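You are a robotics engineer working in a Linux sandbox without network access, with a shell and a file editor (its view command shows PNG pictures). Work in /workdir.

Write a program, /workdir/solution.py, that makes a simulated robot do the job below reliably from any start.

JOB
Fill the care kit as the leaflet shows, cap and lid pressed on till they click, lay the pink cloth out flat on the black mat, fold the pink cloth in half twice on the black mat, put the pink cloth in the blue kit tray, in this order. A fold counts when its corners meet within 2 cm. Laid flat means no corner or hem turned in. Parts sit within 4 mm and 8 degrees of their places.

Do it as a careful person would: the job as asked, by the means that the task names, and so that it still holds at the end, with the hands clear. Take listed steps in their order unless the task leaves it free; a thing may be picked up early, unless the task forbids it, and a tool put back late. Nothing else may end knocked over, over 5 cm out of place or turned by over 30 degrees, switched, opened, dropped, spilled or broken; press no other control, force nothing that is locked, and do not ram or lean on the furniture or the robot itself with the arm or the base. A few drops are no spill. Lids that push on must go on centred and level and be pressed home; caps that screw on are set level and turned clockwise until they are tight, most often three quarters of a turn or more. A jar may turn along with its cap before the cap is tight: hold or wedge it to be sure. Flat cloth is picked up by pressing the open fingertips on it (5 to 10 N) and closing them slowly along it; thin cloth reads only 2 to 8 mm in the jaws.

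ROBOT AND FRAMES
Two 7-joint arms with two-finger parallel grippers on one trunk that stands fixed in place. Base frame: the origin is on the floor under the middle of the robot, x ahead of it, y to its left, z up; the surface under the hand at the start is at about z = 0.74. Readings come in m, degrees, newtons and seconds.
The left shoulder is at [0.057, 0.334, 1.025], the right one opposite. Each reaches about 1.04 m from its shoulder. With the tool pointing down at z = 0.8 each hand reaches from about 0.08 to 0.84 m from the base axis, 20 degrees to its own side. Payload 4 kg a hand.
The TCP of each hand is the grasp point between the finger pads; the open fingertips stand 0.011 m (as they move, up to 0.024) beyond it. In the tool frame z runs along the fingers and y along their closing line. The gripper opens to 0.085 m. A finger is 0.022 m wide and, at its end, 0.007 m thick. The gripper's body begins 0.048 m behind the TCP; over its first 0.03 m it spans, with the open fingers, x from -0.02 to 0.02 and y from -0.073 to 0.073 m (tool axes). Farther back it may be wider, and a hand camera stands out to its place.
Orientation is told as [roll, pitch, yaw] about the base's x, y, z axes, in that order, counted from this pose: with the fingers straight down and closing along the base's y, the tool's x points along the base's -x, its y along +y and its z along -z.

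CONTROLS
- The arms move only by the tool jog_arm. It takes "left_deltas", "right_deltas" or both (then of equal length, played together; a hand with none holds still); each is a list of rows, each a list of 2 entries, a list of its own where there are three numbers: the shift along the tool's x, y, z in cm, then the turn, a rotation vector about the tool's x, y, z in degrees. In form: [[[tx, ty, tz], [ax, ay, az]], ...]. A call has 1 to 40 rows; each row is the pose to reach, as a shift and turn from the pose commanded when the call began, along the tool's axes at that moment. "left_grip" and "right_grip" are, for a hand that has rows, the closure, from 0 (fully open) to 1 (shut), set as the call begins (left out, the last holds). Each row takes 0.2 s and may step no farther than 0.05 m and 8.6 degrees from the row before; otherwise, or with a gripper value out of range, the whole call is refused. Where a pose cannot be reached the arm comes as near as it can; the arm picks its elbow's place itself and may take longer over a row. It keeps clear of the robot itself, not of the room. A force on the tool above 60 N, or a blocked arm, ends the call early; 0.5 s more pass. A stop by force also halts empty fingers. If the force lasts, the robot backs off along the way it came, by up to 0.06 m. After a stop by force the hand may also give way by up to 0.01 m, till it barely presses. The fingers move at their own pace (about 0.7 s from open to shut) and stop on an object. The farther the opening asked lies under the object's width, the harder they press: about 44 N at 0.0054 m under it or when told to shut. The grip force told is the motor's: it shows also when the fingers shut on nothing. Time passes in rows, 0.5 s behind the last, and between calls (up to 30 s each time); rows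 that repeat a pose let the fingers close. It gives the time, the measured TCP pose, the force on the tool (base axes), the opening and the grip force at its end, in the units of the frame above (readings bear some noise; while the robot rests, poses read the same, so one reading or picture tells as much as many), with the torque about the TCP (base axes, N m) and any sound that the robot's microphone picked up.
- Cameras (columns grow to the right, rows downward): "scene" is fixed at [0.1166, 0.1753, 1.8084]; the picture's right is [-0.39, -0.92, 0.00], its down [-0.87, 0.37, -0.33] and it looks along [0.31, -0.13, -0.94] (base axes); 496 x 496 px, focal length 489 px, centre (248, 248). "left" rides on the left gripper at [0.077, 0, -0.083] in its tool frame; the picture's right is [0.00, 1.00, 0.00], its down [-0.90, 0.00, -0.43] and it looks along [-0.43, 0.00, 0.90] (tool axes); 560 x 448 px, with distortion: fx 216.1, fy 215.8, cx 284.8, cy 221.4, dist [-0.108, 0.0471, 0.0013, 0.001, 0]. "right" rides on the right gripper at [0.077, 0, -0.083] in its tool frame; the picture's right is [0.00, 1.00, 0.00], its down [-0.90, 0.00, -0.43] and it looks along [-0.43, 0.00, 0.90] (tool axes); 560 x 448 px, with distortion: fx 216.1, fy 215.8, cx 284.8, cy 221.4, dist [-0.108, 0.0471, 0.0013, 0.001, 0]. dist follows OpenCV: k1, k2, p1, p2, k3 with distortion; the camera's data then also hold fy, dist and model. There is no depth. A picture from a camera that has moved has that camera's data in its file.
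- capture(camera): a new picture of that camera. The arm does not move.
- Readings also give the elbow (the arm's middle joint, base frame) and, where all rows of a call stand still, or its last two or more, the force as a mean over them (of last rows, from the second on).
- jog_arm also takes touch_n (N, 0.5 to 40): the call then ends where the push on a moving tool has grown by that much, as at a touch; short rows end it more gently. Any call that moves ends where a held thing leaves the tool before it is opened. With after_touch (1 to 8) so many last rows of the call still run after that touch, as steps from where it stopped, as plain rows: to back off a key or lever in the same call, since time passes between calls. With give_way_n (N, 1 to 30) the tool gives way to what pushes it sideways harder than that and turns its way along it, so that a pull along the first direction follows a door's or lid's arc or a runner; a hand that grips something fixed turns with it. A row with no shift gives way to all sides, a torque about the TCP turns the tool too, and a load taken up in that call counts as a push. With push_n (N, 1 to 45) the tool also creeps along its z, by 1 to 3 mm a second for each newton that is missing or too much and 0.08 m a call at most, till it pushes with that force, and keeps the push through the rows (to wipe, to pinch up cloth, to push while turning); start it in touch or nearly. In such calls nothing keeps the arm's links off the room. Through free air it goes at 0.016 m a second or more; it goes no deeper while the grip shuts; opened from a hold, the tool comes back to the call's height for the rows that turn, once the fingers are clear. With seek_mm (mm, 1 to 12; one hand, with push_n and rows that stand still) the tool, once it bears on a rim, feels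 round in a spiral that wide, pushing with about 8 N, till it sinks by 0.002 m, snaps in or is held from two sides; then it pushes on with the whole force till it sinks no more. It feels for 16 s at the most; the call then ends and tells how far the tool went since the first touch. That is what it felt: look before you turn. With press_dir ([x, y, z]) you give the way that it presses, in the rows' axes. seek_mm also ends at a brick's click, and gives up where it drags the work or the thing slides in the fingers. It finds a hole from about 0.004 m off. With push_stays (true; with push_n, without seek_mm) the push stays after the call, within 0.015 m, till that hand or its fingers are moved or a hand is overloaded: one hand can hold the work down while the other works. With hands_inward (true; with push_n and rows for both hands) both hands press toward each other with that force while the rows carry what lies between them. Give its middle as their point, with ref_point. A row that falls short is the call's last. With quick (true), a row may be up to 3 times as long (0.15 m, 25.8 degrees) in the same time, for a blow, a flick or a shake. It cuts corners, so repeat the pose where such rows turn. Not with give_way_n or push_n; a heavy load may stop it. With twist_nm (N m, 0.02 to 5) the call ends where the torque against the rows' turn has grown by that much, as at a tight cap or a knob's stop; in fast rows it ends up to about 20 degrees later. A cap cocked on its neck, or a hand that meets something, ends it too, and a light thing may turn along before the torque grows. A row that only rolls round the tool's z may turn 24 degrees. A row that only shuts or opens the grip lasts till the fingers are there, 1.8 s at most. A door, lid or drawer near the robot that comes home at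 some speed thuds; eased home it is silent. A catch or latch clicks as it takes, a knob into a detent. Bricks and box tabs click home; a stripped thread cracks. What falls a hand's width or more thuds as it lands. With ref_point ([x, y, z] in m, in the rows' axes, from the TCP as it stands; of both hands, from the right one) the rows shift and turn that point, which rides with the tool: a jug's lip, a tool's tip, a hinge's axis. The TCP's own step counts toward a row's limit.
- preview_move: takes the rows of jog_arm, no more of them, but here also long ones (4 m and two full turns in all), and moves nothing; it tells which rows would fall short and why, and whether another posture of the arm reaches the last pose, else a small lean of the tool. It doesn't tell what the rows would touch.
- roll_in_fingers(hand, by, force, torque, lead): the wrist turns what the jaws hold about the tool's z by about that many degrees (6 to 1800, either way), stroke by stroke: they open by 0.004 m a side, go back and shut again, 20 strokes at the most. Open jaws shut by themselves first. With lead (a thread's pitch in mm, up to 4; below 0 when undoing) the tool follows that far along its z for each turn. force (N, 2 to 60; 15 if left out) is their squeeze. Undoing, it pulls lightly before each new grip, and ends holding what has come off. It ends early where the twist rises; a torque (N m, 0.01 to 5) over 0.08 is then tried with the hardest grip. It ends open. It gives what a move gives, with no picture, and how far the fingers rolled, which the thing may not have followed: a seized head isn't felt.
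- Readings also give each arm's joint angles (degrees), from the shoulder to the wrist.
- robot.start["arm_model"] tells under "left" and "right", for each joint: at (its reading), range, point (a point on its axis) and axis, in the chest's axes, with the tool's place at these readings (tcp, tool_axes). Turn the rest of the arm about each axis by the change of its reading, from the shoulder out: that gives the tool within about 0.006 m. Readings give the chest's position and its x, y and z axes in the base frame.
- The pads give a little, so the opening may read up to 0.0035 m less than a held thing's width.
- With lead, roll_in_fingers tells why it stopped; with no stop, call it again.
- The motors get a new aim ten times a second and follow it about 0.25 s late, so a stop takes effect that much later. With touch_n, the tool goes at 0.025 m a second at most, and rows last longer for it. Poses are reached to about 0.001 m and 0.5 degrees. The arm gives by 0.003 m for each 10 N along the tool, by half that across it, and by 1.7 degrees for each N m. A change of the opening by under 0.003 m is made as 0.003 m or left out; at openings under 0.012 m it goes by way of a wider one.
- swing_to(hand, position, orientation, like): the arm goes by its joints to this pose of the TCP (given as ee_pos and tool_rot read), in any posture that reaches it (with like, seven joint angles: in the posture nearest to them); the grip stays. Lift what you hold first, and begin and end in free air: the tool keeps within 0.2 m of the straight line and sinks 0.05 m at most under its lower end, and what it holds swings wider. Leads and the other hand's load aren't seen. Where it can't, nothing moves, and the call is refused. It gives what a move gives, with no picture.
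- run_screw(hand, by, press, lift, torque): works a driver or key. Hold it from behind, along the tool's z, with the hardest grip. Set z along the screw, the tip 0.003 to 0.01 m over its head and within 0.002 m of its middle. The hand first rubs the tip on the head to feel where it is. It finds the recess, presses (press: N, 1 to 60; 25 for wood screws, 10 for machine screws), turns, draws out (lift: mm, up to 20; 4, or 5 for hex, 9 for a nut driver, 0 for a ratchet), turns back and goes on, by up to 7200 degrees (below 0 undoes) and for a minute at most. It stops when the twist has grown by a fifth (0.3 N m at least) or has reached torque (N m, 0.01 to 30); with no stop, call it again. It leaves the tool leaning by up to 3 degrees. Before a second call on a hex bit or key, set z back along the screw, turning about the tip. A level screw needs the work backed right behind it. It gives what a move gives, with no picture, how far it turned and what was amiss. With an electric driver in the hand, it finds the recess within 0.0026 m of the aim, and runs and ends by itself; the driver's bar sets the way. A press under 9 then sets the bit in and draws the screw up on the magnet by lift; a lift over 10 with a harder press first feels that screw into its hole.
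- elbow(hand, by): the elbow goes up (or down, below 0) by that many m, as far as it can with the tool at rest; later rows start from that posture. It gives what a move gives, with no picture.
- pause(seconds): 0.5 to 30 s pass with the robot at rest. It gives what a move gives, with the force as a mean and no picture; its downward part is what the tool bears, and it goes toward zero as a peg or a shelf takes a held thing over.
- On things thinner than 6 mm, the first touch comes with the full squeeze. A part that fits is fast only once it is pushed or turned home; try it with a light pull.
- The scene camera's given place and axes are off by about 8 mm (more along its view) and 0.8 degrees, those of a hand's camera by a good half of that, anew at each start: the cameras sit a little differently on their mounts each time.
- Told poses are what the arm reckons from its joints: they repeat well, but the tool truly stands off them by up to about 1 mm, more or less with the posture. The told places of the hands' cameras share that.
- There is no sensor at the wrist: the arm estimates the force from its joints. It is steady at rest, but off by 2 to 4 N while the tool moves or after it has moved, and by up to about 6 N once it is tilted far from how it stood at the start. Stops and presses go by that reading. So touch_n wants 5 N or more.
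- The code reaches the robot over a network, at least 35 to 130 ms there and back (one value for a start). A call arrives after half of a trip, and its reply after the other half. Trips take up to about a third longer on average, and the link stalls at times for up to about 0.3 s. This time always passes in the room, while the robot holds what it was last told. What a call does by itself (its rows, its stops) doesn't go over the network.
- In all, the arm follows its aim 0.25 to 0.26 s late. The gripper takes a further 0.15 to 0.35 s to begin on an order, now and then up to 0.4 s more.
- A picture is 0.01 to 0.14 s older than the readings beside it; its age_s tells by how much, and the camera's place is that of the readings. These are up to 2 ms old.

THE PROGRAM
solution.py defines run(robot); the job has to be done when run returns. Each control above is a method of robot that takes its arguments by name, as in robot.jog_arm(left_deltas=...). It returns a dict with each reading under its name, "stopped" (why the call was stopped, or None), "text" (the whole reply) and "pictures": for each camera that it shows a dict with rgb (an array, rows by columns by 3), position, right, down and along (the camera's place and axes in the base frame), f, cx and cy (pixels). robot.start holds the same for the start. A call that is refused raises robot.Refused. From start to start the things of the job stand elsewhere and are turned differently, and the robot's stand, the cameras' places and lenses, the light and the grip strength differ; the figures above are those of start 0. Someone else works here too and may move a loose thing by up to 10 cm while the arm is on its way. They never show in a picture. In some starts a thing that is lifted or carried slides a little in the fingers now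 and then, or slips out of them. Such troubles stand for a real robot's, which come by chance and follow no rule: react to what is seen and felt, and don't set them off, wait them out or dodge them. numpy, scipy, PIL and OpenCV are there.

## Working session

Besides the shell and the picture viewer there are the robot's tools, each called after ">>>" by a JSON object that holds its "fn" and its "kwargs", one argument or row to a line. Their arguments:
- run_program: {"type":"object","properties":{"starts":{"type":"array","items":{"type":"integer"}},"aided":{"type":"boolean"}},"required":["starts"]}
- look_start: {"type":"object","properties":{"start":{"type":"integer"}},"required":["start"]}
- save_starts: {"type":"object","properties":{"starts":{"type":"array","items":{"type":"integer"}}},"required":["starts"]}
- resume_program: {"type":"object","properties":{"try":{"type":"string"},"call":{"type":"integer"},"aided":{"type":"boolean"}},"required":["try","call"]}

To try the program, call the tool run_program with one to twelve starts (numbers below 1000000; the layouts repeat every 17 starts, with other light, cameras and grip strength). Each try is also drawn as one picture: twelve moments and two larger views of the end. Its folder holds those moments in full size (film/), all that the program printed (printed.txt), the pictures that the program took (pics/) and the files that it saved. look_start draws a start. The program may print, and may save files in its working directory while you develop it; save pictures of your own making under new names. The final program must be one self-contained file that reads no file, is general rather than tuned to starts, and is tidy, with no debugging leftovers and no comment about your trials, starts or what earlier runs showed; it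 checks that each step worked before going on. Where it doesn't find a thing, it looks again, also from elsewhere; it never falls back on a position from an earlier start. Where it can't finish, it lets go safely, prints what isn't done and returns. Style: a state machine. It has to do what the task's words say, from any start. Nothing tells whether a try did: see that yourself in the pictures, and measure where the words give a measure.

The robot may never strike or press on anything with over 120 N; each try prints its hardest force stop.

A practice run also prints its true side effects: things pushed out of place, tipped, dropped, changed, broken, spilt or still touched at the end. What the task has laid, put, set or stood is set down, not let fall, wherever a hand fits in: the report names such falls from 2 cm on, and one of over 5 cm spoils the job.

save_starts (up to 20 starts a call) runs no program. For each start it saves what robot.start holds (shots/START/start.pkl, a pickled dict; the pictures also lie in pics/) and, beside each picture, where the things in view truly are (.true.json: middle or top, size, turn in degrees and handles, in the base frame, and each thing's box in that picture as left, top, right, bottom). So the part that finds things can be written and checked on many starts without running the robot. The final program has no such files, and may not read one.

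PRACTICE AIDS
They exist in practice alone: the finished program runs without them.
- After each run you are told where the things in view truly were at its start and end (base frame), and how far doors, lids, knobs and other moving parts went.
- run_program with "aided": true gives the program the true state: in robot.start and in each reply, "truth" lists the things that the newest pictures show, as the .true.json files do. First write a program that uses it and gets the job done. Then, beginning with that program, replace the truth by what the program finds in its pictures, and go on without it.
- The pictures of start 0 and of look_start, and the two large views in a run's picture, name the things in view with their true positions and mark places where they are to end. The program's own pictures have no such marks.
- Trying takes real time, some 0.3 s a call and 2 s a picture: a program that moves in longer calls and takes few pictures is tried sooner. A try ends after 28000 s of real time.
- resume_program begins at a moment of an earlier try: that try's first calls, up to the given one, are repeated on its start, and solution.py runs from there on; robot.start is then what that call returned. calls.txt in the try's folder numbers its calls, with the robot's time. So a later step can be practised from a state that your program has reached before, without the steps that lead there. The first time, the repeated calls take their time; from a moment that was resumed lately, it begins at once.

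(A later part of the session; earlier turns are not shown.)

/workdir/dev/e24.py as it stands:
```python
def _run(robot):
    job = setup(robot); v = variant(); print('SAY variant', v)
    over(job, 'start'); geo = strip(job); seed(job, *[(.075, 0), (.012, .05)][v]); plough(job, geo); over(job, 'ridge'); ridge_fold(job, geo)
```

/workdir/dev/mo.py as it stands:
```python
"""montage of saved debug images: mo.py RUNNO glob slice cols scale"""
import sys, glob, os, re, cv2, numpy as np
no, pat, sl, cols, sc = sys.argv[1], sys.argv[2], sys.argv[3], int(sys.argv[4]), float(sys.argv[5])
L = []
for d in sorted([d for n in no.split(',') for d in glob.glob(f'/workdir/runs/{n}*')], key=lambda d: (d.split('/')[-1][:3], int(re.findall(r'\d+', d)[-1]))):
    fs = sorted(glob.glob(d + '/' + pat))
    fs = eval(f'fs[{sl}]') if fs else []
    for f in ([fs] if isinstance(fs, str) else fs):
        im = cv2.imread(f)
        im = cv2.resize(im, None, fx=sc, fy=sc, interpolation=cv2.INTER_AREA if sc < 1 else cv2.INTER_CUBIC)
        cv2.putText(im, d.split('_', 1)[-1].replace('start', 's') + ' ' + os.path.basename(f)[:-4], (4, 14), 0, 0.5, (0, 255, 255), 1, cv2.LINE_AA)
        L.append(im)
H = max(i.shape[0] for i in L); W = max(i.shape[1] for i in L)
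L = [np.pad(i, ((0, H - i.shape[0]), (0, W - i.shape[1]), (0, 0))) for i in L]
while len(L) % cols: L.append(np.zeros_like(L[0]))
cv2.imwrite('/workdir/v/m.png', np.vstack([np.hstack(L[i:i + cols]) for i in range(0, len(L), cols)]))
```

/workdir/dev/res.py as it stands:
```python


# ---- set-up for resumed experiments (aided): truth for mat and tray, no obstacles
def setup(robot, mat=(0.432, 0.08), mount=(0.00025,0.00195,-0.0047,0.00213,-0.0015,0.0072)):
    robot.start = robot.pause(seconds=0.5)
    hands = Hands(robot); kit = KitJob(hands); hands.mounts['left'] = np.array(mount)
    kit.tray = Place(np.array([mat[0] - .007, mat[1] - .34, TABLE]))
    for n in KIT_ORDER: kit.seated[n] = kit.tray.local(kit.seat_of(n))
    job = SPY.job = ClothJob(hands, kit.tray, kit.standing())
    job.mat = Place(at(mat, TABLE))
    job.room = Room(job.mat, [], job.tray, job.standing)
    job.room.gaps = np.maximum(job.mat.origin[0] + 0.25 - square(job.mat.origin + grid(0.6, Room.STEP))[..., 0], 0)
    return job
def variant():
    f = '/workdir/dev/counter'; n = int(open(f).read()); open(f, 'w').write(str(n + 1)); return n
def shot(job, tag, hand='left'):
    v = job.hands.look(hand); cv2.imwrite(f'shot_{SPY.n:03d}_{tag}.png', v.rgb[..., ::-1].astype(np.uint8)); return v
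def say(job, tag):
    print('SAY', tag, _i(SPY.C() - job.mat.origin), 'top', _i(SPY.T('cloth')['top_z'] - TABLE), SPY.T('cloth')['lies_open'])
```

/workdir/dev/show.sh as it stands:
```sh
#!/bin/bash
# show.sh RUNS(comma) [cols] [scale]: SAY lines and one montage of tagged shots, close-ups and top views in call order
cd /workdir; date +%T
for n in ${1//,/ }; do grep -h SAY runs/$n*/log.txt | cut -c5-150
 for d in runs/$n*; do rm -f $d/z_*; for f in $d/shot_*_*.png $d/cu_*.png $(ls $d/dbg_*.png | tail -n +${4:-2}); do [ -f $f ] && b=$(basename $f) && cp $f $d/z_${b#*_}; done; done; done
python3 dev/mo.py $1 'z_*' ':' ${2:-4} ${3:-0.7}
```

>>> {"fn": "resume_program", "kwargs": {
  "try": "052_start16",
  "call": 101,
  "aided": true
}}

```text
start 16: the program ran to its end; ended at 313 s after 42 calls; force stops 0; side effects: none; picture: runs/067_start16/film.png
truly, at the start (base frame, m): blue mist bottle middle [0.272, -0.573, 0.784], turned 11.0 degrees; red dust blower middle [0.515, -0.448, 0.784], turned 177.0 degrees; silver polish tin middle [0.275, -0.458, 0.755], turned -63.0 degrees; brown dropper bottle middle [0.399, -0.407, 0.774], turned 155.0 degrees; green swab tube middle [0.582, -0.399, 0.773], turned -68.0 degrees; yellow port brush middle [0.44, -0.506, 0.77], turned -65.0 degrees; orange pump cap middle [0.391, -0.458, 0.754], turned -70.0 degrees; purple tin lid middle [0.362, -0.528, 0.745], turned 7.0 degrees; pink cloth middle [0.716, 0.1, 0.761], its own corners [[0.788, 0.025, 0.748], [0.738, 0.111, 0.743], [0.696, 0.21, 0.741], [0.672, 0.021, 0.742]], 29% lying open; black mat top [0.432, 0.08, 0.74], turned -90.0 degrees; kit case top [0.472, -0.26, 0.744], turned -90.0 degrees; blue kit tray middle [0.425, -0.26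, 0.752], turned -90.0 degrees; pocketed middle frame middle [0.447, -0.675, 0.756], turned -90.0 degrees; care kit leaflet middle [0.731, -0.249, 0.873], turned -84.0 degrees; wide parts rest middle [0.447, -0.725, 0.746], turned -90.0 degrees
truly, at the end (base frame, m): blue mist bottle middle [0.272, -0.573, 0.784], turned 11.0 degrees; red dust blower middle [0.515, -0.448, 0.784], turned 177.0 degrees; silver polish tin middle [0.275, -0.458, 0.755], turned -63.0 degrees; brown dropper bottle middle [0.399, -0.407, 0.774], turned 155.0 degrees; green swab tube middle [0.582, -0.399, 0.773], turned -68.0 degrees; yellow port brush middle [0.44, -0.506, 0.77], turned -65.0 degrees; orange pump cap middle [0.391, -0.458, 0.754], turned -70.0 degrees; purple tin lid middle [0.362, -0.528, 0.745], turned 7.0 degrees; pink cloth middle [0.427, 0.047, 0.749], its own corners [[0.362, 0.106, 0.741], [0.361, 0.124, 0.744], [0.369, 0.126, 0.743], [0.358, 0.105, 0.744]], 25% lying open; black mat top [0.432, 0.08, 0.74], turned -90.0 degrees; kit case top [0.472, -0.26, 0.744], turned -90.0 degrees; blue kit tray middle [0.425, -0.26, 0.752], turned -90.0 degrees; pocketed middle frame middle [0.447, -0.675, 0.756], turned -90.0 degrees; care kit leaflet middle [0.731, -0.249, 0.873], turned -84.0 degrees; wide parts rest middle [0.447, -0.725, 0.746], turned -90.0 degrees
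48 start P2.1 40 ridge 23 end max24
```

```bash
cd /workdir && dev/show.sh 066,067 5 0.62
```

```text
03:44:31
variant 0
start [[-85, -158, 3], [-88, -150, 1], [-74, 143, 1], [-85, 139, 4]] top 22 0.49
seeded 0.0021 [[-96, -131, 5], [-87, -150, 1], [-74, 142, 1], [-91, 117, 4]] top 27 0.48
ploughed [[-97, -122, 8], [-86, -128, 1], [-73, 108, 3], [-92, 111, 18]] top 32 0.41
ridge [[-97, -129, 4], [-87, -137, 1], [-68, 141, 2], [-91, 122, 6]] top 33 0.45
gripped 0.0018 [[-96, -130, 4], [-87, -138, 1], [-68, 140, 2], [-91, 121, 6]] top 33 0.45
hang [[-90, 84, 32], [2, -16, 1], [1, 91, 1], [-78, 125, 31]] top 181 0.17
hang [[-90, 90, 31], [2, -16, 1], [1, 91, 1], [-80, 123, 31]] top 181 0.17
down [[-82, 24, 1], [2, -17, 0], [0, 91, 1], [-99, 37, 21]] top 61 0.24
end [[-82, 24, 0], [2, -17, 0], [0, 91, 1], [-99, 41, 21]] top 62 0.27
RESULT end gaps [93, 106, 108, 32, 118, 113] area 25
variant 1
start [[-85, -158, 3], [-88, -150, 1], [-74, 143, 1], [-85, 139, 4]] top 22 0.49
seeded 0.0021 [[-75, -143, 7], [-82, -149, 1], [-64, 139, 1], [-76, 125, 7]] top 37 0.44
lifted [[-71, -130, 6], [-74, -139, 1], [-53, 131, 1], [-66, 114, 6]] top 43 0.43
ploughed [[-63, -119, 28], [-72, -123, 1], [-51, 131, 1], [-66, 110, 6]] top 45 0.41
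ridge [[-71, -129, 9], [-74, -136, 1], [-52, 131, 1], [-66, 113, 5]] top 45 0.42
gripped 0.0028 [[-75, -116, 7], [-74, -135, 1], [-57, 123, 1], [-69, 103, 7]] top 43 0.4
hang [[-66, 78, 50], [-73, 90, 32], [-63, 101, 33], [-60, 121, 55]] top 200 0.11
hang [[-65, 78, 50], [-73, 96, 32], [-63, 109, 33], [-59, 127, 56]] top 200 0.11
down [[-69, 27, 1], [-70, 45, 3], [-62, 47, 3], [-73, 25, 6]] top 50 0.22
end [[-70, 26, 1], [-71, 44, 4], [-63, 46, 3], [-74, 25, 4]] top 51 0.25
RESULT end gaps [18, 21, 8, 5, 19, 24] area 23
```

View /workdir/v/m.png

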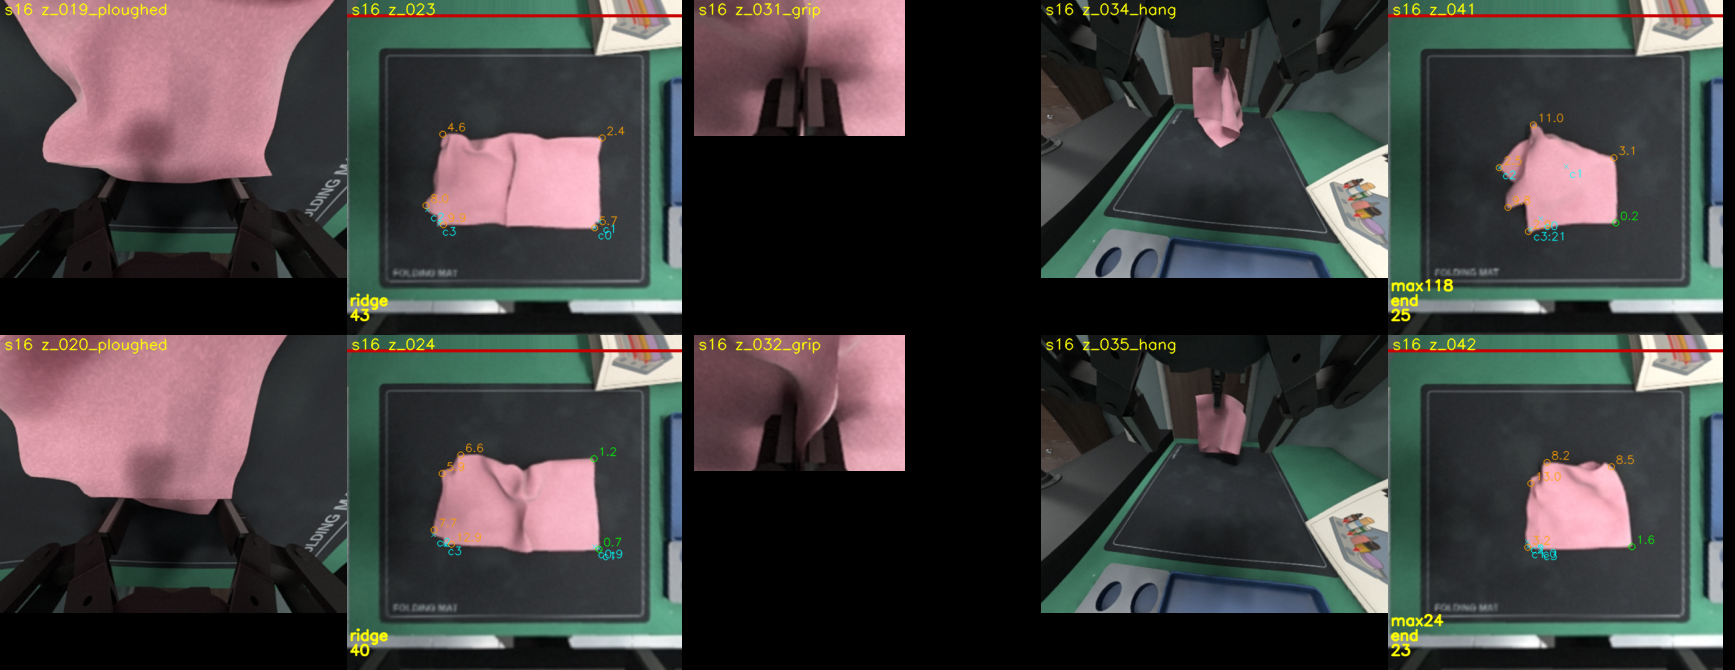

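```bash
cd /workdir; wc -l src/*.py dev/p4.py dev/e24.py dev/res.py; cat src/00_head.py src/10_hands.py
```

```text
   85 src/00_head.py
  185 src/10_hands.py
  161 src/20_view.py
  182 src/30_kitsee.py
  197 src/40_cloth.py
  238 src/50_job.py
  211 src/60_clothmoves.py
  188 src/61_clothjob.py
   10 src/90_run.py
  183 dev/p4.py
    3 dev/e24.py
   19 dev/res.py
 1662 total
"""Fills the care kit, then lays the pink cloth flat, folds it twice and puts it in the tray.

The job is a state machine (class Job). Every state looks before it acts and looks again
afterwards; what it sees decides which state comes next. Lengths are in m, angles in degrees.
"""
import itertools
import math
from dataclasses import dataclass, replace

import cv2
import numpy as np
from scipy.ndimage import distance_transform_edt, gaussian_filter1d, map_coordinates
from scipy.optimize import least_squares
from scipy.spatial.transform import Rotation

TABLE = 0.74
UP = np.array([0.0, 0.0, 1.0])
SHOULDER = {'left': np.array([0.06, 0.33, 1.025]), 'right': np.array([0.06, -0.33, 1.025])}
CAMERA_ON_TOOL = np.array([0.077, 0.0, -0.083])
FULL_OPENING = 0.085


# ---------------------------------------------------------------------------- geometry

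def norm(v):
    return np.linalg.norm(v, axis=-1)


def unit(v):
    return v / norm(v)[..., None]


def bearing(v):
    return math.degrees(math.atan2(v[1], v[0]))


def towards(angle):
    return np.array([math.cos(math.radians(angle)), math.sin(math.radians(angle)), 0.0])


def wrap(angle):
    return (angle + 180) % 360 - 180


def at(point, z):
    return np.array([point[0], point[1], z], float)


def spin(angle):
    c, s, _ = towards(angle)
    return np.array([[c, -s, 0], [s, c, 0], [0, 0, 1]])


def ring(count):
    """Level unit vectors all the way round."""
    return np.array([towards(360 * k / count) for k in range(count)])


def grid(half, step):
    """Level offsets that cover a square, row by row."""
    ticks = np.arange(-half, half + step / 2, step)
    return np.stack(np.meshgrid(ticks, ticks, [0.0], indexing='ij'), -1).reshape(-1, 3)


def square(values):
    """Values that belong to a grid, as an image."""
    return values.reshape(2 * (math.isqrt(len(values)),) + values.shape[1:])


def ramp(value, zero, one):
    """0 at zero, 1 at one, a straight line between them."""
    return np.clip((value - zero) / (one - zero), 0, 1)


@dataclass(frozen=True, eq=False)
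class Place:
    """Where a flat thing lies and how it is turned."""
    origin: np.ndarray
    turn: float = 0.0

    def world(self, local):
        return self.origin + np.asarray(local) @ spin(self.turn).T

    def local(self, point):
        return (point - self.origin) @ spin(self.turn)


# ---------------------------------------------------------------------------- hands

SHORT = 'the hand fell short'


class Interrupted(Exception):
    """A move did not get where it should: something was in the way, or left the fingers."""


class GiveUp(Exception):
    """The job cannot be finished."""


def tip_length(opening):
    """How far the fingertips stand beyond the grasp point."""
    return 0.0245 - 0.0135 * (opening / FULL_OPENING) ** 3


def hand_pieces(opening):
    """Points all over each piece of the hand (fingers, body, wrist, camera), in the tool's axes."""
    gap, tip = opening / 2, tip_length(opening)
    boxes = [((-0.011, 0.011), (gap, gap + 0.008), (-0.016, tip)),
             ((-0.012, 0.012), (gap, gap + 0.018), (-0.026, -0.012)),
             ((-0.020, 0.020), (gap * 0.8, gap + 0.032), (-0.048, -0.026)),
             ((-0.020, 0.020), (0, 0.073), (-0.080, -0.048)),
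             ((-0.040, 0.040), (0, 0.060), (-0.200, -0.080)),
             ((0.040, 0.100), (0, 0.030), (-0.120, -0.066))]
    halves = [np.array(list(itertools.product(*(np.linspace(low, high, 2 + int((high - low) / 0.014))
                                                for low, high in box)))) for box in boxes]
    return [half * [1, side, 1] for half in halves for side in (1, -1)]


@dataclass(frozen=True, eq=False)
class Pose:
    """A hand's grasp point. Its camera stands out toward heading and the fingers close across that;
    pitch leans the fingers toward the heading, roll to the left of it."""
    point: np.ndarray
    heading: float = 0.0
    pitch: float = 0.0
    roll: float = 0.0

    @property
    def angles(self):
        return np.array([self.heading, self.pitch, self.roll])

    @property
    def axes(self):
        turn = Rotation.from_euler('xyz', [self.roll, -self.pitch, self.heading], degrees=True)
        return turn.as_matrix() * [1, -1, -1]

    @property
    def tip(self):
        return self.point + self.axes[:, 2] * tip_length(0)

    def shifted(self, shift):
        return replace(self, point=self.point + shift)

    def at_least(self, z):
        return self.shifted(UP * max(0, z - self.point[2]))

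    def holding(self, on_tool, point):
        """The same attitude, with the point on_tool (in the tool's axes) at point."""
        return replace(self, point=point - self.axes @ on_tool)

    def blend(self, other, share):
        return Pose(self.point + (other.point - self.point) * share,
                    *(self.angles + (other.angles - self.angles) * share))


def azimuth(hand, point):
    return bearing(point - SHOULDER[hand])


def reachable(hand, pose):
    wrist = norm(pose.point - 0.31 * pose.axes[:, 2] - SHOULDER[hand])
    return 0.28 < wrist < 0.712 and abs(pose.heading - azimuth(hand, pose.point)) <= 135


LEANS = sorted(itertools.product(range(-60, 61, 3), repeat=2), key=lambda lean: math.hypot(*lean))


def reaching(hand, on_tool, point, heading, pitch=0.0):
    """The pose that has on_tool at point and leans no more than the arm needs."""
    poses = (Pose(point, heading, pitch + p, r).holding(on_tool, point) for p, r in LEANS)
    return next((pose for pose in poses if reachable(hand, pose)), Pose(point, heading, pitch).holding(on_tool, point))


class Hands:
    """Both arms, moved in base coordinates."""

    def __init__(self, robot):
        self.robot = robot
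        self.reading = robot.start
        self.mounts = {hand: np.zeros(6) for hand in SHOULDER}
        self.pose = {hand: self.measured(hand) for hand in SHOULDER}  # as last commanded

    def measured(self, hand):
        point = np.array(self.reading[hand + '_ee_pos'], float)
        roll, pitch, yaw = self.reading[hand + '_tool_rot']
        ahead = azimuth(hand, point)
        return Pose(point, ahead + wrap(yaw + 180 - ahead), pitch, -roll)

    def track(self, hand, aim):
        """Keeps the commanded pose, and lets the readings slowly correct it."""
        now = self.measured(hand)
        close = norm(now.point - aim.point) < 0.002 and norm(now.angles - aim.angles) < 1.2
        self.pose[hand] = aim.blend(now, 0.2) if close else now

    def opening(self, hand):
        return self.reading[hand + '_gripper_width']

    def look(self, hand):
        picture = self.robot.capture(camera=hand)['pictures'][hand]
        return View(picture, self.measured(hand), self.opening(hand), self.mounts[hand])

    def heard_click(self):
        return any(word in self.reading['text'].partition('heard')[2] for word in ('snap', 'click'))

    def play(self, paths, opening=None, **options):
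        """Runs a list of poses for each hand, one a row. Returns why it stopped early, or None."""
        for first in range(0, len(next(iter(paths.values()))), 40):
            call = {}
            for hand, path in paths.items():
                now = self.pose[hand]
                call[hand + '_deltas'] = [[((pose.point - now.point) @ now.axes * 100).tolist(),
                                           Rotation.from_matrix(now.axes.T @ pose.axes).as_rotvec(degrees=True).tolist()]
                                          for pose in path[first:first + 40]]
                if opening is not None:
                    call[hand + '_grip'] = float(np.clip(1 - opening / FULL_OPENING, 0, 1))
            self.reading = self.robot.jog_arm(**call, **options)
            for hand, path in paths.items():
                aim = path[first:first + 40][-1]
                self.track(hand, aim)
                if self.reading['stopped'] or norm(self.pose[hand].point - aim.point) > 0.008 and 'push_n' not in options:
                    return self.reading['stopped'] or SHORT
        return None

    def paths(self, ways, step):
        """Straight lines through each hand's waypoints, cut into rows that keep the hands in step."""
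        ways = {hand: [self.pose[hand]] + (way if isinstance(way, list) else [way]) for hand, way in ways.items()}
        paths = {hand: [] for hand in ways}
        for k in range(1, len(next(iter(ways.values())))):
            rows = max(math.ceil(max(norm(way[k].point - way[k - 1].point) / step,
                                     norm(way[k].angles - way[k - 1].angles) / 7.2, 0.01)) for way in ways.values())
            for hand, way in ways.items():
                paths[hand] += [way[k - 1].blend(way[k], (row + 1) / rows) for row in range(rows)]
        return paths

    def move(self, step=0.04, opening=None, **ways):
        """Moves through free air; a hand is given a pose or a list of them."""
        paths = self.paths(ways, step)
        stopped = self.play({hand: path + path[-1:] for hand, path in paths.items()}, opening)
        if stopped == SHORT:  # after a press the arm's aim lies deeper than its readings
            stopped = self.play(self.paths({hand: path[-1] for hand, path in paths.items()}, step), opening)
        if stopped:
            raise Interrupted(stopped)

    def feel(self, hand, pose, force=6):
        """Moves slowly toward pose; tells whether the hand met something on the way."""
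        return bool(self.play(self.paths({hand: pose}, 0.004), touch_n=force))

    def press(self, hand, force, rows, opening=None, **options):
        """Presses straight down through the rows: a list of poses, or a number of rows to stand still for."""
        now = self.pose[hand]
        path = [now] * rows if isinstance(rows, int) else rows
        return self.play({hand: path}, opening, push_n=force, press_dir=(-UP @ now.axes).tolist(), **options)

    def bear_down(self, paths, opening=None):
        """Aims the hands at poses within the table, so that the arms' give sets the force on it."""
        self.play(paths, opening)
        if not self.reading['stopped']:
            self.pose.update({hand: path[-1] for hand, path in paths.items()})

    def set_opening(self, opening, *hands):
        self.play({hand: [self.pose[hand]] for hand in hands}, opening)

    def swing(self, hand, pose):
        """Goes to pose by the joints, elbow up and the wrist in the middle of its range."""
        sign, ahead = (1 if hand == 'right' else -1), azimuth(hand, pose.point)
        self.reading = self.robot.swing_to(
            hand=hand, position=pose.point.tolist(), orientation=[-pose.roll, pose.pitch, wrap(pose.heading + 180)],
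            like=[sign * ahead, 0, 0, 105, 0, 55, sign * (pose.heading - ahead)])
        self.track(hand, pose)
```

```bash
cd /workdir; cat src/60_clothmoves.py src/61_clothjob.py src/90_run.py
```

```text
@dataclass(frozen=True)
class Grip:
    """A way to pinch cloth at its edge: the inner finger pins it, the outer one ploughs the edge up into a ridge."""
    opening: float
    outside: float  # how far from the edge the outer finger starts
    roll: float  # lowers the outer finger to the mat while the inner one stands on the cloth
    follow: float = 0.5  # 0.5 keeps the inner finger in its place while they close, 0 their middle


ONE_LAYER = Grip(0.044, 0.003, 0.5)
MIDDLE = Grip(0.042, 0.021, 0.0, 0.0)
TWO_LAYERS = Grip(0.046, 0.003, 2.0)
FOUR_LAYERS = Grip(0.048, 0.005, 4.5)
INSET = 0.05  # from a corner to where its hem is pinched; any nearer, the crease would curl the corner up
FLAP = 0.031  # how much cloth lies between the shut fingertips and the edge that they hold


@dataclass(frozen=True, eq=False)
class Hold:
    """A pinch: the open hand's pose on the cloth, and the way from its outer finger to its inner one."""
    pose: Pose
    inward: np.ndarray
    grip: Grip
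    cost: float = 0.0
    turn: float = 0.0  # what the hand has to turn by to line the held hem up

    def closed_to(self, opening, z):
        """The pose at this opening that leaves the inner finger where it was, with the fingertips at height z."""
        pose, grip = self.pose, self.grip
        spot = pose.point + pose.axes[:, 2] * tip_length(grip.opening) + self.inward * (grip.opening - opening) * grip.follow
        roll = grip.roll * np.sign(self.inward @ towards(pose.heading + 90))
        return fingertips_on(at(spot, z), pose.heading, pose.pitch, roll, opening)


class ClothMoves(Machine):
    """What the hands can do with cloth. The left hand does the looking and most of the single-handed work."""

    def __init__(self, hands):
        super().__init__(hands)
        self.mat = self.room = self.shape = None

    def look_at_cloth(self, z=TABLE):
        """Looks at the mat, and from elsewhere if the cloth is not all in view there."""
        best = None
        for x, y in ((0, 0), (0.3, 0.1), (0, -0.3), (0.1, 0.3), (-0.15, 0)):
            beyond = max(0, x - 0.14)
            pose = lookout('left', self.mat.world([x - beyond, y, 0]), 0.42, pitch=8 + 120 * beyond)
            view = self.look_from('left', pose, FULL_OPENING)
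            shape, whole = cloth_shape(view, self.mat.world([x, y, 0]), self.room, z)
            if shape and (whole or best is None or shape.area > best.area):
                best = shape
            if whole:
                break
        if best is None:
            raise GiveUp('the cloth is nowhere to be seen')
        self.shape = best
        return best

    def come_down(self, hand, pose, opening):
        """Brings the hand over the cloth and down to a little above pose."""
        now, back = self.hands.pose[hand], -pose.axes[:, 2]
        above = pose.shifted(back * 0.05 + UP * 0.02)
        high = reaching(hand, np.zeros(3), above.at_least(OVER_PARTS + 0.04).point, pose.heading, pose.pitch)
        way = [high] if now.point[2] > OVER_PARTS else [now.at_least(TABLE + 0.06)]
        self.hands.move(**{hand: way + [above, pose.shifted(UP * 0.016)]}, opening=opening)

    def slide(self, way):
        """Draws the cloth's top layer along with the shut left fingertips, through the given poses."""
        self.come_down('left', way[0], 0.0)
        self.hands.move(left=way[0].shifted(UP * 0.004), step=0.006)
        self.hands.press('left', 4, 3)
        sunk = self.hands.pose['left'].point - way[0].point
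        path = self.hands.paths({'left': [pose.shifted(sunk) for pose in way[1:]]}, 0.01)['left']
        self.hands.press('left', 4, path)
        self.hands.move(left=self.hands.pose['left'].shifted(UP * 0.04))

    def sliding_way(self, start, end, hand='left'):
        """Poses that take the fingertips from start to end, or None."""
        points = np.linspace(at(start, TABLE), at(end, TABLE), 2 + int(norm(end - start) / 0.1))
        ahead, ways = azimuth(hand, points.mean(0)), []
        for turn in (0, 45, -45, 90, -90):
            way = [self.room.touching(hand, point, ahead + turn) for point in points]
            if all(way):
                ways.append((max(norm(pose.angles[1:]) for pose in way) + abs(turn) / 5, way))
                if ways[-1][0] < 20:
                    break
        return min(ways, key=lambda option: option[0])[1] if ways else None

    def holds_at(self, hand, edge, inward, grip, slacks=(0,)):
        """The pinches that the hand can make at this point of an edge."""
        for flip, slack in itertools.product((90, -90), slacks):
            closing = spin(slack) @ inward
            spot = at(edge + closing * (grip.opening / 2 - grip.outside - 0.011 * abs(towards(slack)[1])), TABLE)
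            ahead = azimuth(hand, spot)
            heading = ahead + wrap(bearing(closing) + flip - ahead)
            pose = self.room.touching(hand, spot, heading, grip.opening, level=True, most=45)
            if pose:
                yield Hold(pose, closing, grip, abs(slack) / 15 + (pose.pitch / 30) ** 2 + abs(heading - ahead) / 200)

    def best_hold(self, hand, edge, inward, grip):
        return min(self.holds_at(hand, edge, inward, grip, (0, 12, -12)), key=lambda hold: hold.cost, default=None)

    def pinch(self, holds):
        """Presses the open fingertips down and closes them step by step. Tells whether all hands hold cloth."""
        def bear_down(opening, depths, shut=False):
            self.hands.bear_down({hand: [hold.closed_to(opening, levels[hand] - depth) for depth in depths]
                                  for hand, hold in holds.items()}, 0.0 if shut else opening)

        widest = max(hold.grip.opening for hold in holds.values())
        levels = dict.fromkeys(holds, TABLE)
        for hand, hold in holds.items():
            self.come_down(hand, hold.closed_to(widest, TABLE), widest)
        bear_down(widest, (-0.009, -0.003, 0.002, 0.005, 0.005))
        for hand, hold in holds.items():
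            levels[hand] += self.hands.measured(hand).point[2] - hold.closed_to(widest, TABLE).point[2]
        for opening in np.arange(widest - 0.006, 0.0115, -0.006):
            bear_down(opening, [0.004])
        bear_down(0.004, [0.002] * 3, shut=True)
        bear_down(0.004, [-0.003] * 2, shut=True)
        return self.holding(*holds)

    def holding(self, *hands):
        return all(self.hands.opening(hand) > 0.001 for hand in hands)

    def let_go(self, *hands, wipes=None):
        """Opens the hands a little, strokes the cloth along the wipes, and lifts them off; the right one goes to rest."""
        self.hands.play({hand: [self.hands.pose[hand]] * 2 for hand in hands}, RELEASE)
        if wipes:
            now = self.hands.pose
            self.hands.move(**{hand: reaching(hand, [0, 0, tip_length(0)], now[hand].tip + wipes[hand], now[hand].heading)
                               for hand in hands}, step=0.008)
        self.hands.move(**{hand: self.hands.pose[hand].shifted(UP * 0.05) for hand in hands}, step=0.015)
        if 'right' in hands:
            now = self.hands.pose['right']
            high = reaching('right', np.zeros(3), now.at_least(OVER_PARTS + 0.08).point - [0.03, 0, 0], now.heading)
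            self.hands.move(right=[high, REST['right']])

    def carry(self, stations, step):
        self.hands.move(**{hand: [station[hand] for station in stations] for hand in stations[0]}, step=step)

    def arc(self, holds, starts, ends, stations):
        """For each station (share of the way, height): the hands' poses between their starts and ends."""
        return [{hand: reaching(hand, [0, 0, tip_length(0)],
                                at(starts[hand] + (ends[hand] - starts[hand]) * share, TABLE + height),
                                hold.pose.heading, hold.pose.pitch * (1 - share))
                 for hand, hold in holds.items()} for share, height in stations]

    def corner_holds(self, hand, tip, way):
        """The pinches near a tip, best on the hem that leads (way) to the other hand, else on its other hem."""
        sign = 1 if hand == 'left' else -1
        spots = [azimuth(hand, self.mat.world([x, 0.1 * sign, 0])) for x in (-0.2, 0.12)]
        for side, inset, extra in ((way, INSET, 0), (way, 0.035, 2), (-way, 0.035, 4)):
            point, along, stray = self.shape.edge(tip, side, inset)
            inward = np.cross(UP, along) * side
            turn = wrap(-90 * sign - bearing(along if side == way else inward))
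            for hold in self.holds_at(hand, point, inward, ONE_LAYER, (0, 15, -15)):
                if all(abs(hold.pose.heading + turn - spot) < 135 for spot in spots):
                    yield replace(hold, turn=turn, cost=hold.cost + extra + 6 * ramp(stray, 0.002, 0.008))

    def pair_holds(self, first, second):
        """Holds for both hands at two tips that follow each other counterclockwise, or None."""
        ends, pairs = [(first, 1), (second, -1)], []
        for left, right in (ends, ends[::-1]):
            if left[0].point[1] > right[0].point[1] - 0.05:
                pairs += itertools.product(self.corner_holds('left', *left), self.corner_holds('right', *right))
        for left, right in sorted(pairs, key=lambda pair: pair[0].cost + pair[1].cost):
            if hands_apart(left.pose, right.pose):
                return {'left': left, 'right': right}

    def pair_pose(self, headings, middle, gap, angle=90.0):
        """Both hands' poses with their fingertips gap apart round middle, the left one toward angle."""
        return {hand: reaching(hand, [0, 0, tip_length(0)], middle + side * gap / 2 * towards(angle), headings[hand])
                for hand, side in (('left', 1), ('right', -1))}

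    def lay(self, holds):
        """Lifts the cloth by both holds, pulls its hem taut and lays it down away from the robot."""
        def headings(share):
            return {hand: hold.pose.heading + share * hold.turn for hand, hold in holds.items()}

        if not self.pinch(holds):
            return self.let_go(*holds)
        left, right = (self.hands.pose[hand].tip for hand in ('left', 'right'))
        gap, top = norm(left - right), self.mat.world([-0.1, LAY_Y, 0])
        self.carry([self.pair_pose(headings(share), at((left + right) / 2 * (1 - share) + top * share, TABLE + z),
                                   gap, 90 + (1 - share) * (bearing(left - right) - 90))
                    for share, z in ((0, 0.04), (0.25, 0.15), (0.5, 0.23), (0.75, 0.3), (1, 0.32))], 0.035)
        self.hands.feel('left', self.hands.pose['left'].shifted(towards(90) * max(0.01, 0.29 - gap)), 5)
        if not self.holding(*holds):
            raise Interrupted('the cloth slipped')
        gap = norm(self.hands.pose['left'].tip - self.hands.pose['right'].tip) - 0.008
        self.carry([self.pair_pose(headings(1), self.mat.world([x, LAY_Y, z]), gap)
                    for x, z in ((-0.2, 0.31), (-0.2, 0.26), (-0.08, 0.13), (0.05, 0.03), (0.085, 0.009))], 0.025)
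        self.put_down(holds, towards(0))

    def put_down(self, holds, onward):
        self.let_go(*holds, wipes=dict.fromkeys(holds, onward * 0.045))


def hands_apart(left, right):
    """Can both hands take these poses without meeting, or one of them being under the other arm?"""
    body = np.vstack(hand_pieces(ONE_LAYER.opening))[::3]
    one, other = (pose.point + body @ pose.axes.T for pose in (left, right))
    return norm(one[:, None] - other).min() > 0.07 and all(
        norm(np.linspace(SHOULDER[hand], own.point, 20)[:, :2] - beside.point[:2]).min() > 0.14
        for hand, own, beside in (('left', left, right), ('right', right, left)))


RELEASE = 0.03
LAY_Y = -0.015


class ClothJob(ClothMoves):
    """Lays the cloth flat, folds it twice and puts it in the tray."""

    def __init__(self, hands, tray, standing):
        super().__init__(hands)
        self.tray, self.standing = tray, standing
        self.history = []  # what was done to spread the cloth, and where
        self.corners = None  # of the cloth before the last fold

    # ---- finding the mat and the cloth

    def begin(self):
        self.hands.move(right=[self.hands.pose['right'].at_least(OVER_PARTS + 0.05), REST['right']])
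        return self.calibrate

    def find_mat(self):
        for spot in ((0.48, 0.2), (0.4, 0.05), (0.55, 0.35), (0.6, 0.1)):
            view = self.look_from('left', lookout('left', spot, 0.48, pitch=10))
            self.mat = spot_mat(view)
            if self.mat:
                return view
        raise GiveUp('the mat is nowhere to be seen')

    def calibrate(self):
        """Finds how the left camera sits on its hand, and what stands behind the mat."""
        self.count('calibrate', 3)
        views = [self.find_mat()]
        ahead = azimuth('left', self.mat.origin)
        for x, y, height, heading, pitch in ((0, 0, 0.26, ahead + 90, 0), (-0.03, 0, 0.26, ahead - 90, 0),
                                             (0, 0, 0.42, 0, 8), (0.08, -0.1, 0.42, 0, 25), (0.12, 0.15, 0.42, 0, 28)):
            views.append(self.look_from('left', lookout('left', self.mat.world([x, y, 0]), height, heading, pitch)))
        self.mat, mount, share = align(MAT_OUTLINE, self.mat, views, self.hands.mounts['left'])
        if share < 0.6:
            return self.calibrate
        self.hands.mounts['left'] = mount
        self.room = Room(self.mat, views, self.tray, self.standing)
        return self.inspect

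    # ---- laying it flat

    def inspect(self):
        """Decides what the cloth needs next."""
        self.count('spread', MOST_SPREADS)
        shape = self.look_at_cloth()
        if shape.area > 0.072 and self.room.margin(shape.outline).min() > -0.02:
            if shape.is_flat():
                return self.fold_once
        return self.spread

    def tried(self, what, point):
        """How often this was done near point lately."""
        return sum(done == what and norm(where - point) < 0.03 for done, where in self.history[-6:])

    def since(self, what):
        """How many other things were done since this was last done."""
        return sum(1 for _ in itertools.takewhile(lambda entry: entry[0] != what, self.history[::-1]))

    def spread(self):
        """Lays the cloth down by two neighbouring corners, or draws a corner out if no two are at hand."""
        shape, pairs = self.shape, []
        for first, second in itertools.permutations([tip for tip in shape.tips if tip.angle < 130], 2):
            span, beyond = second.point - first.point, shape.share_beyond(first.point, second.point)
            if 0.17 < norm(span) < 0.32 and beyond < 0.3:
                cost = (min(first.flaw, 5) + min(second.flaw, 5) + 10 * beyond + 2 * ramp(norm(span), 0.26, 0.17)
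                        + abs(unit(span)[0]) ** 2 + self.tried('miss', first.point) + self.tried('miss', second.point))
                pairs.append((cost, first, second))
        plans = [(cost + sum(hold.cost for hold in holds.values()) / 3, first, second, holds)
                 for cost, first, second in sorted(pairs, key=lambda pair: pair[0])[:5]
                 for holds in [self.pair_holds(first, second)] if holds]
        cost, first, second, holds = min(plans, key=lambda plan: plan[0], default=(math.inf, None, None, None))
        if cost > 6 + 2.5 * self.since('pinch') + 4 * (shape.area > 0.06) or self.room.margin(shape.middle) < 0.03:
            return self.draw_out
        self.history += [('miss', first.point), ('miss', second.point), ('pinch', shape.middle)]
        self.lay(holds)
        return self.inspect

    def draw_out(self):
        """Draws the most corner-like tip over the mat, so that the cloth trails out behind it."""
        shape, options = self.shape, []
        ends = self.mat.world(grid(0.18, 0.02))
        ends = ends[(ends[:, 0] < self.mat.origin[0] + 0.15) & (self.room.margin(ends) > 0.025)]
        for tip in shape.tips:
            start = tip.point + DRAW_INSET * unit(tip.ahead + tip.behind)
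            way, length = unit(ends - start + 1e-9), norm(ends - start)
            outward = unit(unit(tip.point - shape.middle) - 0.5 * unit(tip.ahead + tip.behind))
            middles = shape.middle + way * np.maximum(length - 0.06, 0)[:, None]
            cost = (min(tip.flaw, 5) + 5 * (1 - way @ outward) + 4 * ramp(length, 0.14, 0.0)
                    + 25 * norm(middles - self.mat.world([-0.01, -0.02, 0])) + 3 * self.tried('draw', tip.point))
            options.append((cost.min(), start, ends[cost.argmin()], tip))
        for _, start, end, tip in sorted(options, key=lambda option: option[0]):
            way = self.sliding_way(start, end)
            if way:
                self.history += [('draw', end + tip.point - start)]
                self.slide(way)
                return self.inspect
        raise GiveUp('the cloth is out of reach')

    # ---- folding it

    def fold_once(self):
        """Both hands carry the near corners onto the far ones."""
        self.corners = near_right, far_right, far_left, near_left = self.shape.corners()
        across = unit(near_left - near_right)
        inward = np.cross(across, UP)
        edges = {'left': near_left - across * INSET, 'right': near_right + across * INSET}
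        holds = {hand: self.best_hold(hand, self.shape.hem(-inward, edge), inward, ONE_LAYER) for hand, edge in edges.items()}
        if not all(holds.values()):
            return self.spread
        if not self.pinch(holds):
            self.let_go(*holds)
            return self.inspect
        starts = {hand: self.hands.pose[hand].tip for hand in holds}
        ends = {'left': far_left - across * INSET - inward * FLAP, 'right': far_right + across * INSET - inward * FLAP}
        self.carry(self.arc(holds, starts, ends, ((0.12, 0.05), (0.4, 0.1))), 0.025)
        view = self.hands.look('left')
        for hand, first, last in (('left', 0.08, 0.35), ('right', 0.65, 0.92)):
            ends[hand] += inward * hem_shift(view, far_left + np.linspace(first, last, 9)[:, None] * (far_right - far_left), inward)
        self.carry(self.arc(holds, starts, ends, ((0.7, 0.09), (0.95, 0.04), (1, 0.009))), 0.02)
        self.put_down(holds, inward)
        return self.check_once

    def check_once(self):
        self.look_at_cloth(TABLE + 0.003)
        return self.fold_twice

    def fold_twice(self):
        """The left hand carries the right end onto the left one."""
        self.corners = near_right, far_right, far_left, near_left = self.shape.corners()
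        inward = unit(near_left + far_left - near_right - far_right)
        holds = {'left': self.best_hold('left', self.shape.hem(-inward, (near_right + far_right) / 2), inward, TWO_LAYERS)}
        self.pinch(holds)
        starts = {'left': self.hands.pose['left'].tip}
        ends = {'left': (far_left + near_left) / 2 - inward * (FLAP + 0.002)}
        self.carry(self.arc(holds, starts, ends, ((0.12, 0.045), (0.4, 0.09))), 0.02)
        view = self.hands.look('left')
        ends['left'] += inward * hem_shift(view, far_left + np.linspace(0.2, 0.8, 9)[:, None] * (near_left - far_left), inward)
        self.carry(self.arc(holds, starts, ends, ((0.7, 0.08), (0.95, 0.04), (1, 0.009))), 0.02)
        self.put_down(holds, inward)
        return self.check_twice

    def check_twice(self):
        self.look_at_cloth(TABLE + 0.005)
        return self.stow

    # ---- putting it in the tray

    def stow(self):
        """Draws the folded cloth by its last fold over the tray's rim, so that its layers never hang free."""
        near_right, far_right, *_ = self.shape.corners()
        inward = np.cross(UP, unit(far_right - near_right))
        end = self.tray.world(COMPARTMENT + [0, -0.045, 0])
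        hand = 'left' if end[1] + near_right[1] > 0 else 'right'
        if hand == 'right':
            self.hands.move(left=REST['left'])
        hold = self.best_hold(hand, self.shape.hem(-inward, (near_right + far_right) / 2), inward, FOUR_LAYERS)
        self.pinch({hand: hold})
        start = self.hands.pose[hand].tip
        way = [at(start - inward * 0.02, TABLE + 0.025), end + [0, 0.19, 0.045], end + [0, 0.03, 0.045], end + UP * 0.018]
        self.carry([{hand: reaching(hand, [0, 0, tip_length(0)], point, hold.pose.heading)} for point in way], 0.015)
        self.let_go(hand)
        return self.check_stowed

    def check_stowed(self):
        spot = self.tray.world(COMPARTMENT)
        view = self.look_from('left', lookout('left', spot + [0, 0.05, 0], 0.36, pitch=8), FULL_OPENING)
        cloth_shape(view, spot, self.room, TABLE + 0.01)

    def recover(self):
        """Trails what is still held down onto the mat, lets go and clears the hands away."""
        poses = dict(self.hands.pose)
        held = [hand for hand in poses if 0.0003 < self.hands.opening(hand) < 0.012 and poses[hand].tip[2] > TABLE + 0.05]
        if held:
            middle = np.mean([poses[hand].tip for hand in held], 0)
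            for x, sink in ((-0.1, 0), (0.05, middle[2] - TABLE - 0.012)):
                shift = [self.mat.origin[0] + x - middle[0], 0, 0]
                self.hands.move(**{hand: reaching(hand, [0, 0, tip_length(0)], poses[hand].tip + shift - UP * sink, poses[hand].heading)
                                   for hand in held}, step=0.025)
        self.hands.set_opening(0.04, 'left', 'right')
        for hand in ('left', 'right'):
            self.hands.move(**{hand: self.hands.pose[hand].at_least(OVER_PARTS + 0.05)})
        self.hands.move(right=REST['right'])
        return self.inspect


MOST_SPREADS = 9
DRAW_INSET = 0.016


def run(robot):
    hands = Hands(robot)
    kit = KitJob(hands)
    try:
        kit.run()
        ClothJob(hands, kit.tray, kit.standing()).run()
    except GiveUp as reason:
        print('Not done:', reason)
```

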